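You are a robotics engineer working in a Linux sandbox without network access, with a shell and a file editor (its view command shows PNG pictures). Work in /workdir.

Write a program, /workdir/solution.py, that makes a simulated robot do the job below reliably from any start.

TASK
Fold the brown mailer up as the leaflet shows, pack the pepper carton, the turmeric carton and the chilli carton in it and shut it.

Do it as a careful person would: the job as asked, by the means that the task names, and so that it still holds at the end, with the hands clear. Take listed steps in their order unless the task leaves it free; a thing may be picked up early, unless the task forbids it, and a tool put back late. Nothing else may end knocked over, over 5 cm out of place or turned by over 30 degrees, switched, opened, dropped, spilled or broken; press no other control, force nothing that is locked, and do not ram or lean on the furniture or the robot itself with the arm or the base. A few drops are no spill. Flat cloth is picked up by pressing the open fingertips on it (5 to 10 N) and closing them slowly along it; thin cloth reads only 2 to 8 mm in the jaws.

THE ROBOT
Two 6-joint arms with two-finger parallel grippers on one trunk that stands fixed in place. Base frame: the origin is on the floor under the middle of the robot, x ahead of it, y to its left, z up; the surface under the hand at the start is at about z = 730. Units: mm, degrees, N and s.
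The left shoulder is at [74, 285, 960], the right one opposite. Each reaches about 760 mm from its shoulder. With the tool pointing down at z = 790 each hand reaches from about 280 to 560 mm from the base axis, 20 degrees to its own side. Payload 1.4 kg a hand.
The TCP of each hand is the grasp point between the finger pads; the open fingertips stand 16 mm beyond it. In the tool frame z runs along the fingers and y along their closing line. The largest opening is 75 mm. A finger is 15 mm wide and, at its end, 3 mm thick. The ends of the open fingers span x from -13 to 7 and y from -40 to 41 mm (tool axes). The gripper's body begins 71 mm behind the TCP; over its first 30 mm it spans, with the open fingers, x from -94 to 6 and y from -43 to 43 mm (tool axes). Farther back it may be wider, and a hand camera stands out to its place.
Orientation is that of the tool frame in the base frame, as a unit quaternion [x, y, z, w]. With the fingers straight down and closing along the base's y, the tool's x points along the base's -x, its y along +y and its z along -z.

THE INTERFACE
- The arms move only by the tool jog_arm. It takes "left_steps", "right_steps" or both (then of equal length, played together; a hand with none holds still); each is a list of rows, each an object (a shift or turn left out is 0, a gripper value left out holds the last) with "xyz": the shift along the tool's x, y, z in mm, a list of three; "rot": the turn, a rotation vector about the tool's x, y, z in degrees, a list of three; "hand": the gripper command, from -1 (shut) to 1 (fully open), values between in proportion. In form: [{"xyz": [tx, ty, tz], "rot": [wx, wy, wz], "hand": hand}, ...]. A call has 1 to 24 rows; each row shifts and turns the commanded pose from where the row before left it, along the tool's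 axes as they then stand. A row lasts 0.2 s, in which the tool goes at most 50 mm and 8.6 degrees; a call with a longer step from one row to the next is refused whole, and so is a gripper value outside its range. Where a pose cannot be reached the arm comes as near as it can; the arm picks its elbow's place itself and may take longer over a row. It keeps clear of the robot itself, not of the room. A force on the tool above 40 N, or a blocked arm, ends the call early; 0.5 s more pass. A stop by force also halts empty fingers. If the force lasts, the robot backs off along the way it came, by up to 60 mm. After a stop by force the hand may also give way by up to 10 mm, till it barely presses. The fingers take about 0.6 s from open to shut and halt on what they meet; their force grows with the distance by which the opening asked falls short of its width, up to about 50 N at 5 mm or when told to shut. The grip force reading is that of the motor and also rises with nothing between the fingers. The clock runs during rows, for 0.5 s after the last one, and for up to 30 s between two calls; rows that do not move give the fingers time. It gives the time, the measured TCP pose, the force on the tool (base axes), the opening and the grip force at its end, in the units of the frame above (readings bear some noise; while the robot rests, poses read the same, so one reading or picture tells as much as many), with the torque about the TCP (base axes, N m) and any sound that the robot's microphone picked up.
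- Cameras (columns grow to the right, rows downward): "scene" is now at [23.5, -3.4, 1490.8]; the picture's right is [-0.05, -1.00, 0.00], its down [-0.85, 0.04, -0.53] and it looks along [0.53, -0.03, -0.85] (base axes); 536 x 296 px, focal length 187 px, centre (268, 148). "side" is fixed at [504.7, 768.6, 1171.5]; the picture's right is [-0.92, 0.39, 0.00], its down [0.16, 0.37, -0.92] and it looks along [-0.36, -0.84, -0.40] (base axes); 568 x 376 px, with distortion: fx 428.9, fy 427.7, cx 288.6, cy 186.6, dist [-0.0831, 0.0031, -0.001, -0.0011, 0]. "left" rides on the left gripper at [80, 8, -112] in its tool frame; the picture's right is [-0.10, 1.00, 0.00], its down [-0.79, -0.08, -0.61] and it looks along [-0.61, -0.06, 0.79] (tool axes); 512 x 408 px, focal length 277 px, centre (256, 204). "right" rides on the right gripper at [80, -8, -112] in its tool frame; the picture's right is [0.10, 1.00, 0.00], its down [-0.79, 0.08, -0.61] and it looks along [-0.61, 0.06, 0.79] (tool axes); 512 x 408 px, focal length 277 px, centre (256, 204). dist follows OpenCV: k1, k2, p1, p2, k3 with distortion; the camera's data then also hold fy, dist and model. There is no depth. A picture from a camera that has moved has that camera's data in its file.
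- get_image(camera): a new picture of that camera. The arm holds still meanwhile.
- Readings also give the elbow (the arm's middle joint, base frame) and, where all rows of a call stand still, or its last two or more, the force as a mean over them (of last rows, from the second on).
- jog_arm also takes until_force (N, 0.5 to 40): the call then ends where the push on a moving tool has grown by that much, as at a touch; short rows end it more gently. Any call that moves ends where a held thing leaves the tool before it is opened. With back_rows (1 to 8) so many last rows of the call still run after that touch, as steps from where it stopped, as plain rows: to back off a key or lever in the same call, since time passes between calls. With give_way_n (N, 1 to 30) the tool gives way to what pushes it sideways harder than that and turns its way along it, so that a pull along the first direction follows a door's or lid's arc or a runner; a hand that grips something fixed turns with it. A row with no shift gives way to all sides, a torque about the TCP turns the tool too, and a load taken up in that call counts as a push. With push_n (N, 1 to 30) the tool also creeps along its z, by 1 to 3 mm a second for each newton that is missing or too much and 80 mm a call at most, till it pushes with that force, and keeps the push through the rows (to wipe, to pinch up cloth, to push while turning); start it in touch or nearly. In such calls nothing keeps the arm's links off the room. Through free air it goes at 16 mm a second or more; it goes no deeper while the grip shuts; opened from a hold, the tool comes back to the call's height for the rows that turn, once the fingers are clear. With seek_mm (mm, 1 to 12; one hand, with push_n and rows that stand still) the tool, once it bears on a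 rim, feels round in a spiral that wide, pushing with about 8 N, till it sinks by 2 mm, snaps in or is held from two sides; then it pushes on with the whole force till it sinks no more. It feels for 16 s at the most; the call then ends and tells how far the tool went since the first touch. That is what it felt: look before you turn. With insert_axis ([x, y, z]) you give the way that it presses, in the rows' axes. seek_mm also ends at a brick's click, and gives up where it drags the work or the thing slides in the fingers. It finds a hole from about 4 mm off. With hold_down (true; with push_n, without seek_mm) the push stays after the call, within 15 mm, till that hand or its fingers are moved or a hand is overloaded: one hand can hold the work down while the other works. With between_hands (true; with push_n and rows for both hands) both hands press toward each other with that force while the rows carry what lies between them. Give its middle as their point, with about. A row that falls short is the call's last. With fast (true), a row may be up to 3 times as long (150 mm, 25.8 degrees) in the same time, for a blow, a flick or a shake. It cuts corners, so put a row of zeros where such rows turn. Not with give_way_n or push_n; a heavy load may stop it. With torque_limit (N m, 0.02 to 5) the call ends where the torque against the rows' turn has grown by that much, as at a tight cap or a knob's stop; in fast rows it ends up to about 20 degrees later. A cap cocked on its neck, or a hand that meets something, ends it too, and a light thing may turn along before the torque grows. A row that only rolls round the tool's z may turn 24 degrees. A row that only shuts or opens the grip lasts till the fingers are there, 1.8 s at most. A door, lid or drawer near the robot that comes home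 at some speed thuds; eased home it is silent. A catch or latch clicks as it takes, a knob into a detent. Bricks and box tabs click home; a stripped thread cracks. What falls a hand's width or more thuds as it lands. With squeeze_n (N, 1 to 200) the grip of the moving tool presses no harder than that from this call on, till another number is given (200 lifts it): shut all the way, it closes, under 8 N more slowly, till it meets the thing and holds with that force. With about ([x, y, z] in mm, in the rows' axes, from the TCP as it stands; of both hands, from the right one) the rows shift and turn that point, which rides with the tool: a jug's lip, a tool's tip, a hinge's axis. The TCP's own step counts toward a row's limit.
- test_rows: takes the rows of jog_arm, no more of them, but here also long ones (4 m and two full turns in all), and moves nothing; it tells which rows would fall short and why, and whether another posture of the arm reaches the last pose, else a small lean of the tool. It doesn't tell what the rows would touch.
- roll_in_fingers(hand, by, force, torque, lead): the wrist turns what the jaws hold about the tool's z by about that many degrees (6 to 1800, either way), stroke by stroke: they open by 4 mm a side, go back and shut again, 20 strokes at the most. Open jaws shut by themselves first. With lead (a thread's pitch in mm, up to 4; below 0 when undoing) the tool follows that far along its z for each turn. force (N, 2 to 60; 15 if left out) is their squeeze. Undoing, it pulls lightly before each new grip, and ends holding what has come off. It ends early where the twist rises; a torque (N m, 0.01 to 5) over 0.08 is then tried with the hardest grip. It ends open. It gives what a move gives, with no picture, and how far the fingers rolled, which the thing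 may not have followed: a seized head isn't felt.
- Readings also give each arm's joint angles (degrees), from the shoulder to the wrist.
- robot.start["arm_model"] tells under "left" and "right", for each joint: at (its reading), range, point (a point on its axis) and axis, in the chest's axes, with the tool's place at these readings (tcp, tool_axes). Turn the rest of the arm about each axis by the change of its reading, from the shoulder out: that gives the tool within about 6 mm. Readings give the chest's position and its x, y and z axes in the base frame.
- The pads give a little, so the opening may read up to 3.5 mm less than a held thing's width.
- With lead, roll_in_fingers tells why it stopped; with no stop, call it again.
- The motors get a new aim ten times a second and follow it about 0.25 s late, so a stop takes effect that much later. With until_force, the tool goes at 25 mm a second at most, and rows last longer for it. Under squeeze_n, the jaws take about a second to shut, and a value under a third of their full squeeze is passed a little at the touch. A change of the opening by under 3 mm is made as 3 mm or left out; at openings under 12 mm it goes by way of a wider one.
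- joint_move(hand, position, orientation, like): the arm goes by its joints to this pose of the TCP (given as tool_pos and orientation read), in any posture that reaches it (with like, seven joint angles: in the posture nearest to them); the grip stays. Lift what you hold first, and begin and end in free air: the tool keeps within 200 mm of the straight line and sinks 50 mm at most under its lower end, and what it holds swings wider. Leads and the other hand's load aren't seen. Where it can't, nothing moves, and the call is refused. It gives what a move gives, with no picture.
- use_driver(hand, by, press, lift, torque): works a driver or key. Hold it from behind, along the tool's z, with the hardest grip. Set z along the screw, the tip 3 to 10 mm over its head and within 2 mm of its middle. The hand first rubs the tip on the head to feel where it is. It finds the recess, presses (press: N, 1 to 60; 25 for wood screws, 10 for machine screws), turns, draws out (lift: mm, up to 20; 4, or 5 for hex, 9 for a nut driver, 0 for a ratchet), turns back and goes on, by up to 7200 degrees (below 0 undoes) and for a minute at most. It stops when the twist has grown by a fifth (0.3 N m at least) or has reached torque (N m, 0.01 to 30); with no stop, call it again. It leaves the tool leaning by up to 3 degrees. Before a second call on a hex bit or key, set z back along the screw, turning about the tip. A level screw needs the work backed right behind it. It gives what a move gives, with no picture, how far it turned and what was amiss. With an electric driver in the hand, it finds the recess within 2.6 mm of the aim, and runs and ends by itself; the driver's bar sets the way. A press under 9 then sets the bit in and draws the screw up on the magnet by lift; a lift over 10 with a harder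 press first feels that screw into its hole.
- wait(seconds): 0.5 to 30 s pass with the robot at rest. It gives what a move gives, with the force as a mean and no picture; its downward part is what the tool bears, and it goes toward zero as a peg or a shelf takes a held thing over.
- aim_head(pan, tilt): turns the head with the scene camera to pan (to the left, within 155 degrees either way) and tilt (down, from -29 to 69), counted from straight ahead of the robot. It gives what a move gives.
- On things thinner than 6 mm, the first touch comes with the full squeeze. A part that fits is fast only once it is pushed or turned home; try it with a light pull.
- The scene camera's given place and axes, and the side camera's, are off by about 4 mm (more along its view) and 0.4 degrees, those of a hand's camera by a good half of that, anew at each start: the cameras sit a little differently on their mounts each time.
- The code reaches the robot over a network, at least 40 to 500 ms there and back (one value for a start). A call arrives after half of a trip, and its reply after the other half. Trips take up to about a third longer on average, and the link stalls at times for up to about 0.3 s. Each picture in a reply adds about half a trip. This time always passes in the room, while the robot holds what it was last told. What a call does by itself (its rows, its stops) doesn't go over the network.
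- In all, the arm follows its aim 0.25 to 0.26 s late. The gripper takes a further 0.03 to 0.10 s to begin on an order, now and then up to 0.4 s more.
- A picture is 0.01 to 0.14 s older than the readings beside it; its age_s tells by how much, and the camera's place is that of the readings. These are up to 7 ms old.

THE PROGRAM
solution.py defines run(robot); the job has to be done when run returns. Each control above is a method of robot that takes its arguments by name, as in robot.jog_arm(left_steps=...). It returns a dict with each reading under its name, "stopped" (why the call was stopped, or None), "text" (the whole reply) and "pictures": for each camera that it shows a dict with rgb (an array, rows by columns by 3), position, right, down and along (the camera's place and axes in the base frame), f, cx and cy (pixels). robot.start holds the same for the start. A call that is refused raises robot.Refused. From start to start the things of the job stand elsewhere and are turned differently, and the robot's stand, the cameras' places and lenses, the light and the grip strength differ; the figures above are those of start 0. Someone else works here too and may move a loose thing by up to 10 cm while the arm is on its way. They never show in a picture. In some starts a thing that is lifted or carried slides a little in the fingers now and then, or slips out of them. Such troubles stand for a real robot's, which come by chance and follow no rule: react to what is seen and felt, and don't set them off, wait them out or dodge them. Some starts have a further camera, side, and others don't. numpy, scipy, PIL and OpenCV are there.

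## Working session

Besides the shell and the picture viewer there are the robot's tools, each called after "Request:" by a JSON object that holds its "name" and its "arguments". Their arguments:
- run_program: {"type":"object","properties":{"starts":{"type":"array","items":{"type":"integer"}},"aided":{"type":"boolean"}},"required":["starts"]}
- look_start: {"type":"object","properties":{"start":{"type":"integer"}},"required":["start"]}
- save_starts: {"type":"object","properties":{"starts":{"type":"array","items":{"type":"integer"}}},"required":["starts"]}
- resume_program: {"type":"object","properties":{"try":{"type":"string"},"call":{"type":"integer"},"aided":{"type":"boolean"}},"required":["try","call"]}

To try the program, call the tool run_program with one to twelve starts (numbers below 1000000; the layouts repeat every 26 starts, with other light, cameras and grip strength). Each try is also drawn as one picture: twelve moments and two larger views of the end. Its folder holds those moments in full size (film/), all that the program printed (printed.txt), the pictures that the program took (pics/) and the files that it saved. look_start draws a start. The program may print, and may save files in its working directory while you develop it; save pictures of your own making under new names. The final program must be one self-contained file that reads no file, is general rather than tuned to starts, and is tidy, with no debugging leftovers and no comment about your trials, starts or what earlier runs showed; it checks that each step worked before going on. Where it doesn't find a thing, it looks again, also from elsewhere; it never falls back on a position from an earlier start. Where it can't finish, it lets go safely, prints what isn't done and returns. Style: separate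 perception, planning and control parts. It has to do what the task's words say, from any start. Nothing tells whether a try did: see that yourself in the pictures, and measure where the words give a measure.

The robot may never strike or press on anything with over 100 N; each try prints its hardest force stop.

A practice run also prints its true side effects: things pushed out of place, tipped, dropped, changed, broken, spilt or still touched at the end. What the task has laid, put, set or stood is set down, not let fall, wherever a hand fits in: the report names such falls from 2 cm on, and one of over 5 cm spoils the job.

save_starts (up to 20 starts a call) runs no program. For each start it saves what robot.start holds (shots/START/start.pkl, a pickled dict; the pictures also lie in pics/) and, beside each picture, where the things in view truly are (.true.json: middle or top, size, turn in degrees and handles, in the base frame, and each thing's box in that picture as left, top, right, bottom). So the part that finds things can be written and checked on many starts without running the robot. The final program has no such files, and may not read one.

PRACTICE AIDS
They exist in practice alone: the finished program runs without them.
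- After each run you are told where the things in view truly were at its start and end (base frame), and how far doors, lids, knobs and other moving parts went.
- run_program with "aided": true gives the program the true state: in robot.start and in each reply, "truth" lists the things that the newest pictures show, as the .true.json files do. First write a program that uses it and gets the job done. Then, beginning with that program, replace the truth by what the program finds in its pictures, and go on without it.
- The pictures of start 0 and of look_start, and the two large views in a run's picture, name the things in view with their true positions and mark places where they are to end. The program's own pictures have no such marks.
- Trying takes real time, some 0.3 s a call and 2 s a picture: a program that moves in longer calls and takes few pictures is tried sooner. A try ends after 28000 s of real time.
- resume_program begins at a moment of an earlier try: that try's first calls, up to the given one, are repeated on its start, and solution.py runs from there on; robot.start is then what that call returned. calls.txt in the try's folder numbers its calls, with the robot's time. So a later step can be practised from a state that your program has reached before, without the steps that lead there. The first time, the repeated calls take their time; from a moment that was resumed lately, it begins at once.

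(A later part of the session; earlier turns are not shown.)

```bash
cd /workdir && cat src/world.py src/pic.py src/route.py src/cartons.py src/main.py
```

```text
def panel_points(step=9.0):
    """Points spread over each panel and along its rim."""
    out = {}
    for name, (_, _, _, outline) in PANELS.items():
        rim = [a + (b - a) * t for a, b in zip(outline, np.roll(outline, -1, 0))
               for t in np.arange(0, 1, step / max(step, np.linalg.norm(b - a)))]
        lo, hi = outline.min(0), outline.max(0)
        contour = outline[:, :2].astype(np.float32)
        grid = [(u, v, 0.0) for u in np.arange(lo[0], hi[0], 1.6 * step) for v in np.arange(lo[1], hi[1], 1.6 * step)
                if cv2.pointPolygonTest(contour, (float(u), float(v)), True) > 4]
        out[name] = np.array(rim + grid)
    return out


PANEL_POINTS = panel_points()
SUFFIX = {RIGHT: 'R', LEFT: 'L'}
LOWEST = 'the lowest corner of the fingertips'
BOARD, BOARD_Z, BOARD_THICKNESS = np.array([900.0, 360.0]), 740.0, 10.0
CARTON = np.array([40.0, 62.0, 17.0])
CARTON_TOP = np.array([(u, v, 0.5) for u in (-0.5, 0, 0.5) for v in (-0.5, -0.17, 0.17, 0.5)]) * CARTON
CARTON_CORNERS = np.array([(u, v, z) for u in (-0.5, 0.5) for v in (-0.5, 0.5) for z in (-0.5, 0.5)]) * CARTON


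class World:
    """What is known of the things on the board. The board's y points away from the robot."""
    LEAFLET_GAP, LEAFLET_LEAN = 28.0, np.radians(30)

    def __init__(self):
        self.board = self.mailer = None
        self.angles = {name: 0.0 for name in PANELS if name != 'base'}
        self.cartons = {}

    def board_margin(self, points):
        """How far inside the board's edge these points are."""
        return (BOARD / 2 - np.abs((points[..., :2] - self.board[:2, 3]) @ self.board[:2, :2])).min(-1)

    def headroom(self, points):
        """How far points are above the board and in front of the leaflet, which leans back behind its far edge."""
        if self.board is None:
            return points[:, 2] - BOARD_Z
        _, y, z = apply(inv(self.board), points).T
        return np.minimum(z, (BOARD[1] / 2 + self.LEAFLET_GAP - y) * np.cos(self.LEAFLET_LEAN) + z * np.sin(self.LEAFLET_LEAN))

    def card(self, frame=None):
        """Points all over the mailer, where it is or at another pose."""
        frame, folds = self.mailer if frame is None else frame, panel_frames(self.angles)
        return np.concatenate([apply(frame @ folds[name], points) for name, points in PANEL_POINTS.items()])

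    def obstacles(self, but=None):
        """Points on all that stands above the board, with one carton left out."""
        points = [np.zeros((0, 3)) if self.mailer is None else self.card()]
        points = np.concatenate(points + [apply(T, CARTON_TOP) for name, T in self.cartons.items() if name != but])
        return points[points[:, 2] > BOARD_Z + 4]

    def in_box(self, name):
        return name in self.cartons and (np.abs(apply(inv(self.mailer), self.cartons[name][:3, 3])[:2]) < [70, 32]).all()

    def locked(self, side):
        outer, top, inner = (self.angles[name + SUFFIX[side]] for name in ('outer', 'top', 'inner'))
        return outer > 80 and outer + top + inner > 256


class Hand:
    """Aims of one hand, given in a frame and written for the right hand: the left one's are mirrored in u."""

    def __init__(self, frame, side, lean=(0, 0), camera=-45.0, tip=TIP, opening=0.0):
        self.frame, self.side = frame, side
        self.usual = dict(lean=lean, camera=camera, tip=tip, opening=opening)

    def __call__(self, u, v, z, force=(0, 0, 0), **changes):
        style = {**self.usual, **changes}
        (lean_u, lean_v), s = style['lean'], self.side
        camera = style['camera'] if s == RIGHT else 180 - style['camera']
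        R = from_rotvec([-lean_v, s * lean_u, 0]) @ rot(Z, camera) @ np.diag([1.0, -1.0, -1.0])
        if style['tip'] is LOWEST:
            tip = TIP + np.clip(-8 * R[2], -1, 1) * [7, 3 + style['opening'] / 2, 0]
        else:
            tip = np.array(style['tip'], float) * [1, s, 1]
        F = self.frame[:3, :3]
        return Aim(apply(self.frame, [s * u, v, z]), F @ R, tip, F @ (np.array(force, float) * [s, 1, 1]), float(style['opening']))


def blur(image, sigma):
    return cv2.GaussianBlur(image.astype(np.float32), (0, 0), sigma)


class Picture:
    """A picture, the pose of its camera, and which of its pixels the robot's own parts leave free."""

    def __init__(self, shot, arm=None):
        U, _, Vt = np.linalg.svd(np.column_stack([shot['right'], shot['down'], shot['along']]))
        self.camera, self.arm = pose(U @ Vt, shot['position']), arm
        if arm:
            self.joints, self.opening = arm.joints(), arm.width
            self.follow_arm(np.zeros(6))
        self.f, self.centre = shot['f'], np.array([shot['cx'], shot['cy']]) - 0.5
        self.logs = np.log(blur(shot['rgb'], 0.7) + 8)
        self.tones = self.logs @ np.float32([[1 / 3, 1 / 3, 1 / 3], [1, -1.45, 0.45], [1, 0, -1]]).T
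        self.free = np.ones(self.logs.shape[:2], np.float32)

    def follow_arm(self, wobble):
        """Places a hand's camera by the arm's present calibration."""
        self.tool = self.arm.pose_at(self.joints) @ nudge(np.zeros(3), wobble)
        self.camera = self.tool @ self.arm.eye

    def project(self, points):
        """Pixels and depths of points."""
        local = apply(inv(self.camera), points)
        depth = np.maximum(local[..., 2], 1.0)
        return local[..., :2] / depth[..., None] * self.f + self.centre, depth

    def on_plane(self, pixels, z):
        rays = (pixels - self.centre) / self.f @ self.camera[:3, :2].T + self.camera[:3, 2]
        return self.camera[:3, 3] + rays * (z - self.camera[2, 3]) / np.minimum(rays[..., 2:], -1e-3)

    @staticmethod
    def sample(image, pixels):
        grid = pixels.reshape(len(pixels), -1, 2).astype(np.float32)
        return cv2.remap(image, grid, None, cv2.INTER_LINEAR).reshape(pixels.shape[:-1] + image.shape[2:])

    def hide(self, solids):
        """Marks the pixels that these solids cover."""
        points, radii = solids.beads()
        pixels, depth = self.project(points)
        for k in range(len(solids.radii)):
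            own = (solids.owner == k) & (depth > radii + 20)
            if own.any():
                ring = np.array([(np.cos(a), np.sin(a)) for a in np.arange(8) * np.pi / 4])
                rim = pixels[own, None] + ((radii[own] + 2) * self.f / depth[own] + 2)[:, None, None] * ring
                cv2.fillConvexPoly(self.free, cv2.convexHull(np.clip(rim, -3e3, 3e3).reshape(-1, 2).astype(np.int32)), 0.0)


class TopView:
    """A picture laid out on the board's plane, where flat things are found by their pattern."""
    STEP = 3.0
    AREA = np.array([[-100.0, -750.0], [1200.0, 750.0]])

    def __init__(self, picture, z):
        self.picture, self.z = picture, z
        x, y = np.meshgrid(*[np.arange(lo, hi, self.STEP) for lo, hi in self.AREA.T])
        self.points = np.dstack([x, y, np.full_like(x, z)])
        pixels, _ = picture.project(self.points)
        self.tones = picture.sample(picture.tones, pixels)
        self.free = picture.sample(picture.free, pixels) > 0.99

    def match(self, images, patterns, yaws):
        """The pose at which patterns (drawn about their middle, a pixel a step) fit their images best, and its score."""
        size = len(patterns[0])
        x, y, w, h = cv2.boundingRect((images[0] != 0).astype(np.uint8))
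        images = [np.pad(image[y:y + h, x:x + w].astype(np.float32), size // 2) for image in images]
        best = (-np.inf, None)
        for yaw in yaws:
            turn = cv2.getRotationMatrix2D((size // 2, size // 2), -yaw, 1)
            scores = sum(cv2.matchTemplate(image, cv2.warpAffine(pattern, turn, (size, size)), cv2.TM_CCORR)
                         for image, pattern in zip(images, patterns))
            _, score, _, (column, row) = cv2.minMaxLoc(scores)
            if score > best[0]:
                best = (score, level(*self.points[y + row, x + column, :2], yaw, self.z))
        return best[::-1]

    def grid(self, reach):
        ticks = np.arange(-int(reach / self.STEP), int(reach / self.STEP) + 1) * self.STEP
        return np.dstack(np.meshgrid(ticks, ticks))

    def find_board(self):
        """The board is lighter and warmer than what lies round it."""
        depth = (BOARD / 2 - np.abs(self.grid(np.hypot(*BOARD) / 2 + 20))).min(2)
        rim = np.float32(np.sign(depth) * (np.abs(depth) < 14))
        light = blur(self.tones[..., 0] + self.tones[..., 2], 0.7)
        shade = blur(light * self.free, 8) / (blur(self.free, 8) + 1e-3)
        image = np.clip(light - shade, -0.2, 0.2) / 0.2 * self.free
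        board, _ = self.match([image], [rim / np.abs(rim).sum()], np.arange(-180, 0, 3.0))
        return self.match([image], [rim / np.abs(rim).sum()], heading(board) + np.arange(-2, 2.1, 0.5))

    def find_blank(self, world):
        """The flat blank has dark creases and is a little redder than the wood."""
        wood = self.free & (world.board_margin(self.points) > 8)
        wood &= np.abs(self.tones[..., 1] - np.median(self.tones[wood, 1])) < 0.1
        wood = cv2.erode(wood.astype(np.uint8), np.ones((5, 5)))
        detail = lambda image, sigma: image - blur(image * wood, sigma) / (blur(wood, sigma) + 1e-3)
        images = [np.clip(detail(self.tones[..., 1], 8), -0.02, 0.02) / 0.02 * wood,
                  np.clip(-detail(self.tones[..., 0], 2), -0.03, 0.03) / 0.03 * wood]
        labels = panel_at(self.grid(260))
        card = np.float32(labels >= 0)
        creases = np.float32(cv2.morphologyEx(np.uint8(labels + 1), cv2.MORPH_GRADIENT, np.ones((3, 3))) > 0) * cv2.erode(card, np.ones((3, 3)))
        patterns = [card - blur(card, 8), creases - blur(creases, 2)]
        patterns = [p / np.abs(p).sum() for p in patterns]
        blank, _ = self.match(images, patterns, np.arange(0, 360, 4.0))
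        return self.match(images, patterns, heading(blank) + np.arange(-3, 3.1))


class Router:
    """Finds ways through free air, past the things on the board and the other arm."""
    ROOM = 14.0

    def __init__(self, arms, world):
        self.arms, self.world = arms, world

    def clearance(self, solids, things, other):
        """How far an arm is from the board and the things on it, and from the rest of the robot."""
        points, radii = solids.beads()
        room = min((self.world.headroom(points) - radii).min(), solids.distances(things).min(initial=99))
        return np.array([room, min((part.distances(points) - radii).min() for part in (PLATFORM, other)) - 6])

    def steps(self, arm, stations):
        """Joint angles and openings along straight lines in joint space, a row apart."""
        path = []
        for (q0, w0), (q1, w1) in zip(stations, stations[1:]):
            poses = [arm.kin.fk(q0 + (q1 - q0) * t) for t in np.linspace(0, 1, 5)]
            D = [inv(a) @ b for a, b in zip(poses, poses[1:])]
            rows = max(max(np.linalg.norm(d[:3, 3]) / 36, np.linalg.norm(rotvec(d[:3, :3])) / 8.0) for d in D) * 4
            rows = max(1, int(np.ceil(max(rows, np.abs(q1 - q0).max() / 12, abs(w1 - w0) / 25))))
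            path += [(q0 + (q1 - q0) * t, w0 + (w1 - w0) * t) for t in np.arange(1, rows + 1) / rows]
        return path

    def candidates(self, arm, goal):
        start = arm.aim.moved(np.zeros(3))
        for height in (0, 45, 80, 125, 175, 235):
            for aside in (0, 70, 150):
                vias = []
                for aim in (start, goal):
                    lift = max(0.0, BOARD_Z + height - aim.point[2])
                    vias.append([aim.moved(lift * Z), aim.moved(lift * Z - arm.side * aside * Y)][:2 if aside else 1])
                stations = [(arm.solve(a), a.opening) for a in [start] + vias[0] + vias[1][::-1] + [goal]]
                stations = stations[:1] + [s for s in stations[1:-1] if arm.kin.margin(s[0]) > 1] + stations[-1:]
                stations = [s for k, s in enumerate(stations) if k == 0 or np.abs(s[0] - stations[k - 1][0]).max() > 0.01 or s[1] != stations[k - 1][1]]
                yield self.steps(arm, stations) or stations

    def way(self, side, goal, other_aim):
        """The shortest free path of one arm to an aim, and how far its clearance falls short."""
        arm, mate = self.arms[side], self.arms[-side]
        if arm.margin(goal) < 0:
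            raise NoWay(f'the {arm.name} hand does not reach {goal.point.round()}')
        things, other = self.world.obstacles(), mate.solids(mate.solve(other_aim), other_aim.opening)
        gap = lambda q, w: self.clearance(arm.solids(q, w), things, other)
        first = (arm.solve(arm.aim.moved(np.zeros(3))), arm.aim.opening)
        last = (arm.solve(goal), goal.opening)
        ends = [(first[0], gap(*first)), (last[0], np.maximum(gap(*last), [-99, 8]))]
        needed = lambda q: np.minimum(self.ROOM, np.minimum(*[g - 1 + 0.5 * np.abs(q - end).max() for end, g in ends]))
        best = None
        for path in sorted(self.candidates(arm, goal), key=len):
            short = 0.0
            for (q0, w0), (q1, w1) in zip([first] + path, path):
                short = max([short] + [max(needed(q) - gap(q, max(w0, w1))) for q in ((q0 + q1) / 2, q1)])
                if best and short >= best[1]:
                    break
            if best is None or short < best[1]:
                best = (path, short)
            if short <= 0:
                break
        return best

    def together(self, paths):
        """Whether both arms keep apart when they run their paths at once."""
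        at = lambda s, k: self.arms[s].solids(*paths[s][min(k, len(paths[s]) - 1)])
        gaps = []
        for k in range(max(map(len, paths.values()))):
            points, radii = at(LEFT, k).beads()
            gaps.append((at(RIGHT, k).distances(points) - radii).min())
        return min(gaps) > min(30.0, gaps[0] - 1, gaps[-1] - 1)

    def plan(self, goals):
        """A list of moves, each with the paths of one arm or both."""
        if len(goals) == 1:
            (side, goal), = goals.items()
            options = [{side: self.way(side, goal, self.arms[-side].aim)}]
        else:
            options = []
            for s in goals:
                options.append({s: self.way(s, goals[s], self.arms[-s].aim), -s: self.way(-s, goals[-s], goals[s])})
                if max(short for _, short in options[-1].values()) <= 0:
                    break
        worst = lambda option: max(short for _, short in option.values())
        option = min(options, key=worst)
        if worst(option) > self.ROOM - 4:
            raise NoWay(f'no free way ({worst(option):.0f} mm short)')
        paths = {s: path for s, (path, _) in option.items()}
        return [paths] if len(paths) == 2 and self.together(paths) else [{s: p} for s, p in paths.items()]


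class CartonFinder:
    """Finds the cartons on the board by their colour against the wood, and fits a box's outline to each."""
    COLOURS = {'pepper': (-0.35, -0.06), 'turmeric': (-0.02, 0.57), 'chilli': (0.65, 0.01)}
    MIDDLE = BOARD_Z + CARTON[2] / 2

    def __init__(self, picture, world):
        self.picture, self.world = picture, world
        self.pixels = np.dstack(np.indices(picture.free.shape)[::-1]).astype(float)
        ground = picture.on_plane(self.pixels, BOARD_Z)
        way = np.linalg.norm(ground - picture.camera[:3, 3], axis=2)
        self.known = (picture.free > 0.5) & (world.board_margin(ground) > 3 + 0.008 * way)
        self.pixel_area = (way / picture.f) ** 2
        chroma = -np.diff(picture.logs, axis=2)
        self.chroma = chroma - (np.median(chroma[self.known], axis=0) if self.known.any() else 0)

    def blob(self, name):
        """The outline of the largest patch of a carton's colour, or None."""
        colour = np.array(self.COLOURS[name])
        along, across = (self.chroma @ axis / (colour @ colour) for axis in (colour, [-colour[1], colour[0]]))
        mask = np.uint8(self.known & (along > 0.55) & (np.abs(across) < 0.45 * along))
        size = 1 + 2 * int(5 / np.sqrt(np.median(self.pixel_area[mask > 0]))) if mask.any() else 1
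        count, labels = cv2.connectedComponents(cv2.dilate(mask, np.ones((size, size))))
        areas = np.bincount(labels.ravel(), (mask * self.pixel_area).ravel(), count)
        return cv2.convexHull(np.int32(self.pixels[(labels == areas.argmax()) & (mask > 0)])) if areas.max() > 350 else None

    def outline(self, x):
        corners, _ = self.picture.project(apply(level(*x, self.MIDDLE), CARTON_CORNERS))
        return cv2.convexHull(np.float32(corners))[:, 0]

    def cover(self, x, pixels):
        """How much of each pixel a carton at (x, y, yaw) covers."""
        hull = self.outline(x)
        normals = (np.roll(hull, -1, 0) - hull) @ [[0, 1], [-1, 0]]
        normals /= np.linalg.norm(normals, axis=1, keepdims=True)
        return np.clip((pixels @ normals.T - (hull * normals).sum(1)).min(1) + 0.5, 0, 1)

    def find(self, name):
        """By how many millimetres a carton's pose may be off, and that pose; or None."""
        picture, hull = self.picture, self.blob(name)
        if hull is None:
            return None
        patch = cv2.fillConvexPoly(np.zeros(self.known.shape, np.uint8), hull, 1) > 0
        centre = picture.on_plane(self.pixels[patch].mean(0), self.MIDDLE)
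        points = picture.on_plane(self.pixels, self.MIDDLE + 6)
        near = np.linalg.norm(points - centre, axis=2) < 75
        stride = max(1, int(np.sqrt(near.sum() / 5000)))
        near &= (self.pixels % stride == 0).all(2)
        frames = [self.world.mailer @ F for F in panel_frames(self.world.angles).values()]
        unseen = ~self.known[near] | covered(points[near], picture.camera[:3, 3], frames)
        votes, pixels = np.where(patch[near], 1.0, np.where(unseen, -0.03, -1.0)), self.pixels[near]
        score = lambda x: 100 * self.cover(x, pixels) @ votes / patch[near].sum()
        x, fit = max((climb(score, [*centre[:2], yaw], [6, 6, 12], 5) for yaw in (0, 60, 120)), key=lambda found: found[1])
        shown = patch.sum() / cv2.contourArea(self.outline(x))
        doubt = np.sqrt(self.pixel_area[patch].mean()) + 40 * max(0.0, 0.8 - shown) + 0.2 * max(0.0, 88 - fit)
        return (doubt, level(*x, self.MIDDLE)) if fit > 60 and shown > 0.2 else None


class Eyes:
    """Takes pictures and keeps the world up to date with them."""

    def __init__(self, robot, arms, world):
        self.robot, self.arms, self.world = robot, arms, world
        self.tracker = Tracker(arms, world)

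    def picture(self, side=None):
        """A picture from a hand's camera, or from the head's."""
        arm = self.arms.get(side)
        name = arm.name if arm else 'scene'
        picture = Picture(self.robot.get_image(camera=name)['pictures'][name], arm)
        picture.hide(PLATFORM)
        for other in self.arms.values():
            picture.hide(other.solids(other.joints(), other.width))
        return picture

    def find_blank(self, scene):
        """Looks all over the head's picture for the board and the flat blank."""
        view = TopView(scene, BOARD_Z)
        if self.world.board is None:
            self.world.board, _ = view.find_board()
        self.world.mailer = view.find_blank(self.world)[0] @ pose(p=Z)
        self.tracker.loosen(6, 2)
        return self.tracker.update([scene])

    def find_mailer(self, scene):
        """Tries places ever farther from where the mailer was last seen."""
        last, cov = self.world.mailer, self.tracker.cov.copy()
        self.tracker.loosen(14, 9)
        for shift in sorted(np.mgrid[-120:121:40, -120:121:40, :1].reshape(3, -1).T, key=np.linalg.norm)[:37]:
            self.world.mailer = pose(last[:3, :3], last[:3, 3] + shift)
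            if self.tracker.update([scene]):
                return True
        self.world.mailer, self.tracker.cov = last, cov
        return False

    def find_cartons(self, pictures, names=CartonFinder.COLOURS):
        """Notes the cartons that these pictures show, and tells by how much each may be off."""
        finders, doubts = [CartonFinder(picture, self.world) for picture in pictures], {}
        for name in names:
            if found := [sight for finder in finders if (sight := finder.find(name))]:
                doubts[name], self.world.cartons[name] = min(found, key=lambda sight: sight[0])
        return doubts


def run(robot):
    job = Job(robot)
    try:
        job.work()
    except (Failure, Trouble, robot.Refused) as failure:
        print(f'Not done: {failure}, and the steps after it.')
        job.give_up()
```

```bash
cd /workdir && cat src/track.py
```

```text
CREASES = [name for name in PANELS if name != 'base']
NUMBER = {name: k for k, name in enumerate(PANELS)}


def lineage(name):
    return [] if name == 'base' else lineage(PANELS[name][0]) + [name]


class Edges:
    """Short straight pieces of the mailer's cut edges and creases, and of the board's rim."""
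    SAMPLES = 8
    BOARD = len(PANELS)

    def __init__(self):
        rows = []
        for k, (parent, _, _, outline) in enumerate(PANELS.values()):
            for points in self.pieces(outline, 22):
                along = unit(points[-1] - points[0])
                beside = set(panel_at(points.mean(0) + np.outer([-1, 1], np.cross(along, Z))).tolist()) - {k}
                if beside <= {-1, NUMBER.get(parent)}:
                    rows.append((points, k, max(beside, default=-1)))
        corners = np.array([[1, 1, 0], [-1, 1, 0], [-1, -1, 0], [1, -1, 0]]) * [*BOARD / 2, 0]
        rows += [(points, self.BOARD, -1) for points in self.pieces(corners, 45)]
        self.points, self.panel, self.mate = map(np.array, zip(*rows))
        self.moved_by = np.array([[crease in lineage(name) for crease in CREASES] for name in [*PANELS, 'base']])[self.panel]

    def pieces(self, outline, longest):
        for a, b in zip(outline, np.roll(outline, -1, 0)):
            count = int(np.ceil(np.linalg.norm(b - a) / longest))
            if np.linalg.norm(b - a) > 8:
                t = (np.arange(count * self.SAMPLES) + 0.5) / (count * self.SAMPLES)
                yield from (a + (b - a) * t[:, None]).reshape(count, -1, 3)


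EDGES = Edges()


def covered(points, eye, frames, exempt=lambda panel: False):
    """Which points lie behind a panel of the mailer."""
    hidden = np.zeros(points.shape[:-1], bool)
    way = np.linalg.norm(points - eye, axis=-1)
    for k, T in enumerate(frames):
        p, e = (points - T[:3, 3]) @ T[:3, :3], (eye - T[:3, 3]) @ T[:3, :3]
        t = p[..., 2] / (p[..., 2] - e[2] + 1e-9)
        hidden |= (t * way > 1.5) & (t < 1) & (panel_at(p + t[..., None] * (e - p)) == k) & np.logical_not(exempt(k))
    return hidden


class Sighting:
    """The pieces of edge that a picture should show, and how strongly it shows an edge at each offset across them."""
    PAD = 9

    def __init__(self, picture, mailer, board, angles, reach, wanted=True):
        self.picture, eye = picture, picture.camera[:3, 3]
        self.frames = np.array([mailer @ F for F in panel_frames(angles).values()] + [board])
        self.reach, index = reach, np.flatnonzero(np.broadcast_to(wanted, len(EDGES.panel)))
        frames, flat = self.frames[EDGES.panel[index]], EDGES.points[index].copy()
        local_eye = np.einsum('nji,nj->ni', frames[:, :3, :3], eye - frames[:, :3, 3])
        on_board, crease = EDGES.panel[index] == EDGES.BOARD, EDGES.mate[index] >= 0
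        side_seen = ((local_eye - flat[:, 0]) * np.cross(flat[:, -1] - flat[:, 0], Z)).sum(1) > 0
        flat[..., 2] = np.select([crease, on_board & side_seen], [0.8 * np.sign(local_eye[:, 2]), -BOARD_THICKNESS])[:, None]
        points = flat @ frames[:, :3, :3].transpose(0, 2, 1) + frames[:, None, :3, 3]
        pixels, depth = picture.project(points)
        own = lambda k: ((EDGES.panel[index] == k) | (EDGES.mate[index] == k))[:, None]
        shown = (picture.sample(picture.free, pixels) > 0.99) & (depth > 30) & ~covered(points, eye, self.frames[:-1], own)
        run = pixels[:, -1] - pixels[:, 0]
        length = np.linalg.norm(run, axis=1)
        keep = (shown.sum(1) >= 5) & (length > 2.5) & (depth.min(1) > 30)
        self.index, self.points, self.on_board = index[keep], points[keep].mean(1), on_board[keep]
        if not keep.any():
            return
        self.pixels, shown, frames = pixels[keep].mean(1), shown[keep], frames[keep]
        self.normals = run[keep] @ [[0, 1], [-1, 0]] / length[keep, None]
        local = apply(inv(picture.camera), self.points)
        slant = (self.normals * local[:, :2]).sum(1) / local[:, 2]
        self.gradient = np.column_stack([self.normals, -slant]) * picture.f / local[:, 2:] @ picture.camera[:3, :3].T
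        fold = np.array([0.0] + [angles[name] for name in CREASES] + [0.0])[EDGES.panel[self.index]]
        self.band = crease[keep] & (np.abs(fold) < 25) & (local_eye[keep, 2] > 0)
        in_plane = np.linalg.norm(np.cross(self.gradient, frames[:, :3, 2]), axis=1)
        self.step = np.where(self.band, np.clip(in_plane, 0.6, 2.5), 1.0)
        self.weight = np.minimum(1, length[keep] * shown.mean(1) / 10) * np.where(self.on_board, 0.5, 1)
        offsets = np.arange(-reach - self.PAD, reach + self.PAD + 1)[:, None, None] * (self.step[:, None] * self.normals)
        grid = pixels[keep][:, None] + offsets.transpose(1, 0, 2)[:, :, None]
        free = picture.sample(picture.free, grid) * shown[:, None]
        profile = (picture.sample(picture.tones, grid) * free[..., None]).sum(2) / (free.sum(2)[..., None] + 1e-6)
        self.table = self.respond(profile, free.sum(2) > 3.5)

    def respond(self, profile, known):
        """Cut edges and folds show as a step or a thin dark line, flat creases as a dark band."""
        span = lambda data, a, b: sum(np.roll(data, -t, 1) for t in range(a, b + 1)) / (b - a + 1)
        light = profile[..., 0]
        step = (span(profile, 1, 2) - span(profile, -2, -1)) / STEP_SCALE
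        line = (np.minimum(span(light, 2, 3), span(light, -3, -2)) - light) / LINE_SCALE
        band = ((span(light, 4, 6) + span(light, -6, -4)) / 2 - span(light, -1, 1)
                - 0.3 * np.abs(span(light, 4, 6) - span(light, -6, -4))) / BAND_SCALE
        power = np.where(self.band[:, None], np.maximum(band, 0) ** 2, (step ** 2).sum(2) + np.maximum(line, 0) ** 2)
        strength = np.log1p(power) * (np.where(self.band[:, None], span(known * 1.0, -6, 6), span(known * 1.0, -3, 3)) > 0.99)
        return np.tanh(np.maximum(strength - span(strength, -5, 5), 0) / PEAK_SCALE)[:, self.PAD:-self.PAD]

    def peaks(self):
        """The offset (pixels) and strength of the likeliest edge across each piece."""
        ticks = np.arange(-self.reach, self.reach + 1)
        best = (self.table * np.exp(-0.5 * (ticks / self.reach) ** 2)).argmax(1)
        near = self.table ** 2 * (np.abs(ticks - ticks[best, None]) <= 2)
        return (near @ ticks) / (near.sum(1) + 1e-9) * self.step, self.table[np.arange(len(best)), best]

    def support(self):
        """How well each piece is borne out close to its expected place."""
        return self.table[:, self.reach - 1:self.reach + 2].max(1)


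STEP_SCALE, LINE_SCALE, BAND_SCALE, PEAK_SCALE = np.array([0.05, 0.012, 0.04]), 0.025, 0.02, 0.8



def twists(T):
    """Columns of (turn, shift) for a degree about, and a millimetre along, each axis of a frame."""
    turns = T[:3, :3] * np.pi / 180
    return np.block([[turns, np.zeros((3, 3))], [np.cross(T[:3, 3], turns.T).T, T[:3, :3]]])


def hinge_twist(T, point, axis):
    turn = T[:3, :3] @ axis * np.pi / 180
    return np.r_[turn, np.cross(apply(T, point), turn)]


def joined(sightings, part):
    """One array for the pieces of all pictures."""
    return np.concatenate([part(seen) for seen in sightings] or [[]])


class Tracker:
    """Keeps the mailer's pose, its fold angles and the arms' calibration in step with the pictures (a Kalman filter).

    The state ends with what holds for one look only: how the mailer rocks, and how each hand wobbles."""
    MAILER, BOARD, FOLDS = slice(0, 3), slice(3, 6), slice(6, 22)
    ARM, KEPT, ROCK = {RIGHT: slice(22, 46), LEFT: slice(46, 70)}, slice(0, 70), slice(70, 73)
    LEVEL, UPRIGHT = [3, 4, 2], [0, 1, 5]
    ARM_SPREAD = [0.7] * 3 + [7, 7, 3] + [1.2, 1.5, 1.5, 2.2, 2.2, 2.5] + [0.5, 1.2, 1.2, 1.2, 1.2, 0.7] + [0.3] * 3 + [1.5, 1.5, 2.5]
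    ROCK_SPREAD, WOBBLE_SPREAD = [0.7, 0.7, 0.7], [0.25] * 3 + [0.8] * 3
    FINGERTIPS = np.array([[6.3, -39.5, 16.0], [6.3, 39.5, 16.0]])
    UNSURE, BORNE_OUT = 3.0, 0.6

    def __init__(self, arms, world):
        self.arms, self.world = arms, world
        self.cov = np.diag(np.r_[[5, 5, 1.5], [6, 6, 0.7], [0.3] * 16, self.ARM_SPREAD * 2] ** 2)
        self.random = np.random.default_rng(0)
        self.pictures, self.fits = [], dict.fromkeys(arms, 0)

    def loosen(self, shift=0.0, turn=0.0, **folds):
        """The mailer may have moved, and these creases turned, by about so much."""
        more = np.zeros(len(self.cov))
        more[self.MAILER] = np.square([shift, shift, turn])
        more[self.FOLDS] = np.maximum(np.square([folds.get(name, 0.0) for name in CREASES]) - np.diag(self.cov)[self.FOLDS], 0)
        self.cov += np.diag(more)

    def doubts(self):
        return dict(zip(CREASES, np.sqrt(np.diag(self.cov)[self.FOLDS])))

    def knows_arms(self, closely=False):
        """Whether both arms have been seen in a first few postures, or in many."""
        return min(self.fits.values()) >= (8 if closely else 2)

    def wobble(self, picture):
        first = self.ROCK.stop + 6 * self.pictures.index(picture)
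        return slice(first, first + 6)

    def gather(self):
        w, x = self.world, np.zeros(self.ROCK.stop + 6 * len(self.pictures))
        x[self.MAILER], x[self.BOARD] = ([*T[:2, 3], heading(T)] for T in (w.mailer, w.board))
        x[self.FOLDS] = [w.angles[name] for name in CREASES]
        for side, arm in self.arms.items():
            x[self.ARM[side]] = arm.errors
        return x

    def adopt(self, x):
        w = self.world
        w.mailer, w.board = level(*x[self.MAILER], BOARD_Z + 1), level(*x[self.BOARD], BOARD_Z)
        w.angles.update(zip(CREASES, x[self.FOLDS]))
        for side, arm in self.arms.items():
            arm.recalibrate(x[self.ARM[side]].copy())

    def place_cameras(self, x):
        for side, arm in self.arms.items():
            arm.set_errors(x[self.ARM[side]])
        for picture in self.pictures:
            if picture.arm:
                picture.follow_arm(x[self.wobble(picture)])

    def sight(self, x, reach, wanted=True):
        """The edges as they would lie in the pictures if the state were x."""
        self.place_cameras(x)
        mailer = level(*x[self.MAILER], BOARD_Z + 1) @ nudge(np.zeros(3), np.insert(x[self.ROCK], [2, 2, 2], 0))
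        model = mailer, level(*x[self.BOARD], BOARD_Z), dict(zip(CREASES, x[self.FOLDS]))
        return [seen for picture in self.pictures if len((seen := Sighting(picture, *model, reach, wanted)).index)]

    def slopes(self, seen):
        """By how many pixels each piece moves across itself for each part of the state."""
        lever, picture = np.column_stack([np.cross(seen.points, seen.gradient), seen.gradient]), seen.picture
        J, on_mailer = np.zeros((len(lever), self.ROCK.stop + 6 * len(self.pictures))), ~seen.on_board[:, None]
        mailer, board = (twists(pose(np.eye(3), T[:3, 3])) for T in seen.frames[[0, -1]])
        J[:, self.MAILER] = lever @ mailer[:, self.LEVEL] * on_mailer
        J[:, self.ROCK] = lever @ twists(seen.frames[0])[:, self.UPRIGHT] * on_mailer
        J[:, self.BOARD] = lever @ board[:, self.LEVEL] * ~on_mailer
        hinges = [hinge_twist(seen.frames[NUMBER[name]], *PANELS[name][1:3]) for name in CREASES]
        J[:, self.FOLDS] = lever @ np.transpose(hinges) * EDGES.moved_by[seen.index]
        if arm := picture.arm:
            q = picture.joints
            links = arm.mount @ np.array(arm.kin.frames(q + arm.offsets(q)))
            joints = np.transpose([hinge_twist(*joint) for joint in zip(links, arm.kin.points, arm.kin.axes)])
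            parts = [twists(pose(np.eye(3), arm.kin.base)), joints, joints * arm.swing(q), twists(picture.camera)]
            J[:, self.ARM[arm.side]] = -lever @ np.hstack(parts)
            J[:, self.wobble(picture)] = -lever @ twists(picture.tool)
        return J

    def search(self, x, cov, wanted):
        """The likeliest state over a wide range, found by drawing ever closer samples."""
        J = joined(self.sight(x, 2, wanted), lambda seen: self.slopes(seen) / seen.step[:, None])
        if len(J) < 8:
            return x
        spread = np.sqrt(np.percentile(((J @ cov) * J).sum(1), 80))
        reach = int(np.clip(3 * spread, 6, 70))
        sightings = self.sight(x, reach, wanted)
        table, weight = joined(sightings, lambda seen: seen.table), joined(sightings, lambda seen: seen.weight)
        values, vectors = np.linalg.eigh(cov)
        root = vectors * np.sqrt(np.maximum(values, 0))
        _, sizes, modes = np.linalg.svd(J @ root, full_matrices=False)
        basis = root @ modes[sizes >= min(0.3 * np.sqrt(len(J)), sizes[0])].T
        moves, rows, ticks = np.float32(J @ basis), np.arange(len(J)), np.arange(-reach, reach + 1)

        def scores(z, width):
            soft = (table[:, :, None] * np.exp(-0.5 * ((ticks[:, None] - ticks) / width) ** 2, dtype=np.float32)).max(1)
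            soft = np.pad((soft - soft.mean(1, keepdims=True) * (reach > 12)) * weight[:, None], ((0, 0), (1, 1)))
            cells = np.clip(np.float32(z) @ moves.T + reach + 1.5, 0, len(ticks) + 1).astype(np.int32)
            return soft[rows, cells].sum(1) - 0.25 * (z ** 2).sum(1)

        z, width = self.random.normal(size=(6000, basis.shape[1])) * 1.2, max(spread / 4, 1.5)
        whitening = 1 / np.sqrt((moves ** 2).mean(0))
        for _ in range(9):
            best = z[np.argsort(scores(z, width))[-40:]]
            z = np.repeat(best, 40, 0)
            z += self.random.normal(size=z.shape) * np.minimum(0.7 * width * whitening, 0.6) * (np.arange(len(z)) % 40 > 0)[:, None]
            width = max(0.72 * width, 1.2)
        return x + basis @ best[-1]

    def scan(self, x, crease, unsure):
        """The angle of one crease at which the panels that hang on it are borne out best."""
        k = self.FOLDS.start + CREASES.index(crease)
        others = [n for n, name in enumerate(CREASES) if name in unsure and crease in lineage(name)[:-1]]
        wanted = EDGES.moved_by[:, CREASES.index(crease)] & ~(EDGES.moved_by[:, others].any(1) & (EDGES.mate != NUMBER[crease]))
        wanted &= (EDGES.panel != NUMBER[crease]) | (EDGES.mate < 0)

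        def score(angle):
            sightings = self.sight(np.r_[x[:k], angle, x[k + 1:]], 2, wanted)
            surprise = min(0.25 * ((angle - x[k]) / unsure[crease]) ** 2, 2.0)
            return joined(sightings, lambda seen: (seen.support() - 0.3) * seen.weight).sum() - surprise

        return max([x[k], *np.arange(-24, 136, 2.0)], key=score)

    def fingertips(self, picture):
        """Rows of (slopes, miss in pixels) that tie the camera's seat to the open fingertips in its picture."""
        rows, seat = [], slice(self.ARM[picture.arm.side].stop - 6, self.ARM[picture.arm.side].stop)
        for tip in apply(picture.tool, self.FINGERTIPS):
            pixel, _ = picture.project(tip)
            grid = pixel + np.dstack(np.meshgrid(np.arange(-12, 12, 0.25), np.arange(-12, 16, 0.25)))
            light = np.exp(picture.sample(picture.tones, grid)[..., 0])
            dark, bright = np.percentile(light[-16:], 20), np.percentile(light[:12], 5)
            finger = light < (dark + bright) / 2
            top = finger.any(1).argmax()
            cap = grid[top:top + 8][finger[top:top + 8]]
            if bright > 2 * dark and finger[top:].any(1).all() and 12 < top < 84 and np.ptp(cap[:, 0]) < 9:
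                miss = np.array([cap[:, 0].mean(), cap[0, 1]]) - pixel
                J = np.zeros((2, self.ROCK.stop + 6 * len(self.pictures)))
                moved = [picture.camera @ inv(nudge(np.zeros(3), change)) @ inv(picture.camera) for change in np.eye(6)]
                J[:, seat] = np.transpose([picture.project(apply(T, tip))[0] - pixel for T in moved])
                if miss @ np.linalg.solve(J[:, seat] @ self.cov[seat, seat] @ J[:, seat].T + np.eye(2), miss) < 14:
                    rows += zip(J, miss)
        return rows

    def refine(self, prior, x, cov, wanted=True):
        """The state and its covariance after pulling each piece to the edge next to it."""
        after = cov
        for reach in (4, 3, 3):
            sightings = self.sight(x, reach, wanted)
            if not sightings:
                break
            miss, strength = joined(sightings, lambda seen: np.transpose(seen.peaks())).T
            noise = 1.0 + (0.8 * joined(sightings, lambda seen: np.linalg.norm(seen.gradient, axis=1))) ** 2
            weight = joined(sightings, lambda seen: seen.weight) * np.maximum(strength - 0.15, 0) / (noise + miss ** 2)
            J = joined(sightings, self.slopes)
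            for picture in self.pictures:
                for row, off in self.fingertips(picture) if picture.arm and picture.opening > 73 else ():
                    J, miss, weight = np.vstack([J, row]), np.r_[miss, off], np.r_[weight, 0.5]
            after = np.linalg.solve(np.eye(len(x)) + cov @ (J.T * weight) @ J, cov)
            x = prior + after @ (J.T * weight) @ (miss + J @ (x - prior))
        return x, (after + after.T) / 2

    def update(self, pictures):
        """Fits the model to pictures, and keeps the fit if they bear out enough of the mailer's edges."""
        self.pictures = pictures
        before = self.gather()
        cov = np.diag(np.r_[np.zeros(self.KEPT.stop), self.ROCK_SPREAD, self.WOBBLE_SPREAD * len(pictures)] ** 2)
        cov[self.KEPT, self.KEPT] = self.cov
        unsure = {name: doubt for name, doubt in self.doubts().items() if doubt > self.UNSURE}
        loose = EDGES.moved_by[:, [CREASES.index(name) for name in unsure]].sum(1)
        sure = loose <= (np.isin(EDGES.panel, [NUMBER[name] for name in unsure]) & (EDGES.mate >= 0))
        prior, x = before.copy(), self.search(before, cov, sure)
        if unsure:
            x, _ = self.refine(prior, x, cov, sure)
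        for crease in unsure:
            k = self.FOLDS.start + CREASES.index(crease)
            prior[k] = x[k] = self.scan(x, crease, unsure)
        x, cov = self.refine(prior, x, cov)
        self.sightings = self.sight(x, 2)
        weight = joined(self.sightings, lambda seen: seen.weight * ~seen.on_board)
        self.share = joined(self.sightings, Sighting.support) @ weight / (weight.sum() + 3)
        if self.share < self.BORNE_OUT:
            self.place_cameras(before)
            return False
        for side, arm in self.arms.items():
            arm.set_errors(before[self.ARM[side]])
            self.fits[side] += any(picture.arm is arm for picture in pictures)
        self.cov = cov[self.KEPT, self.KEPT]
        self.adopt(x)
        return True
```

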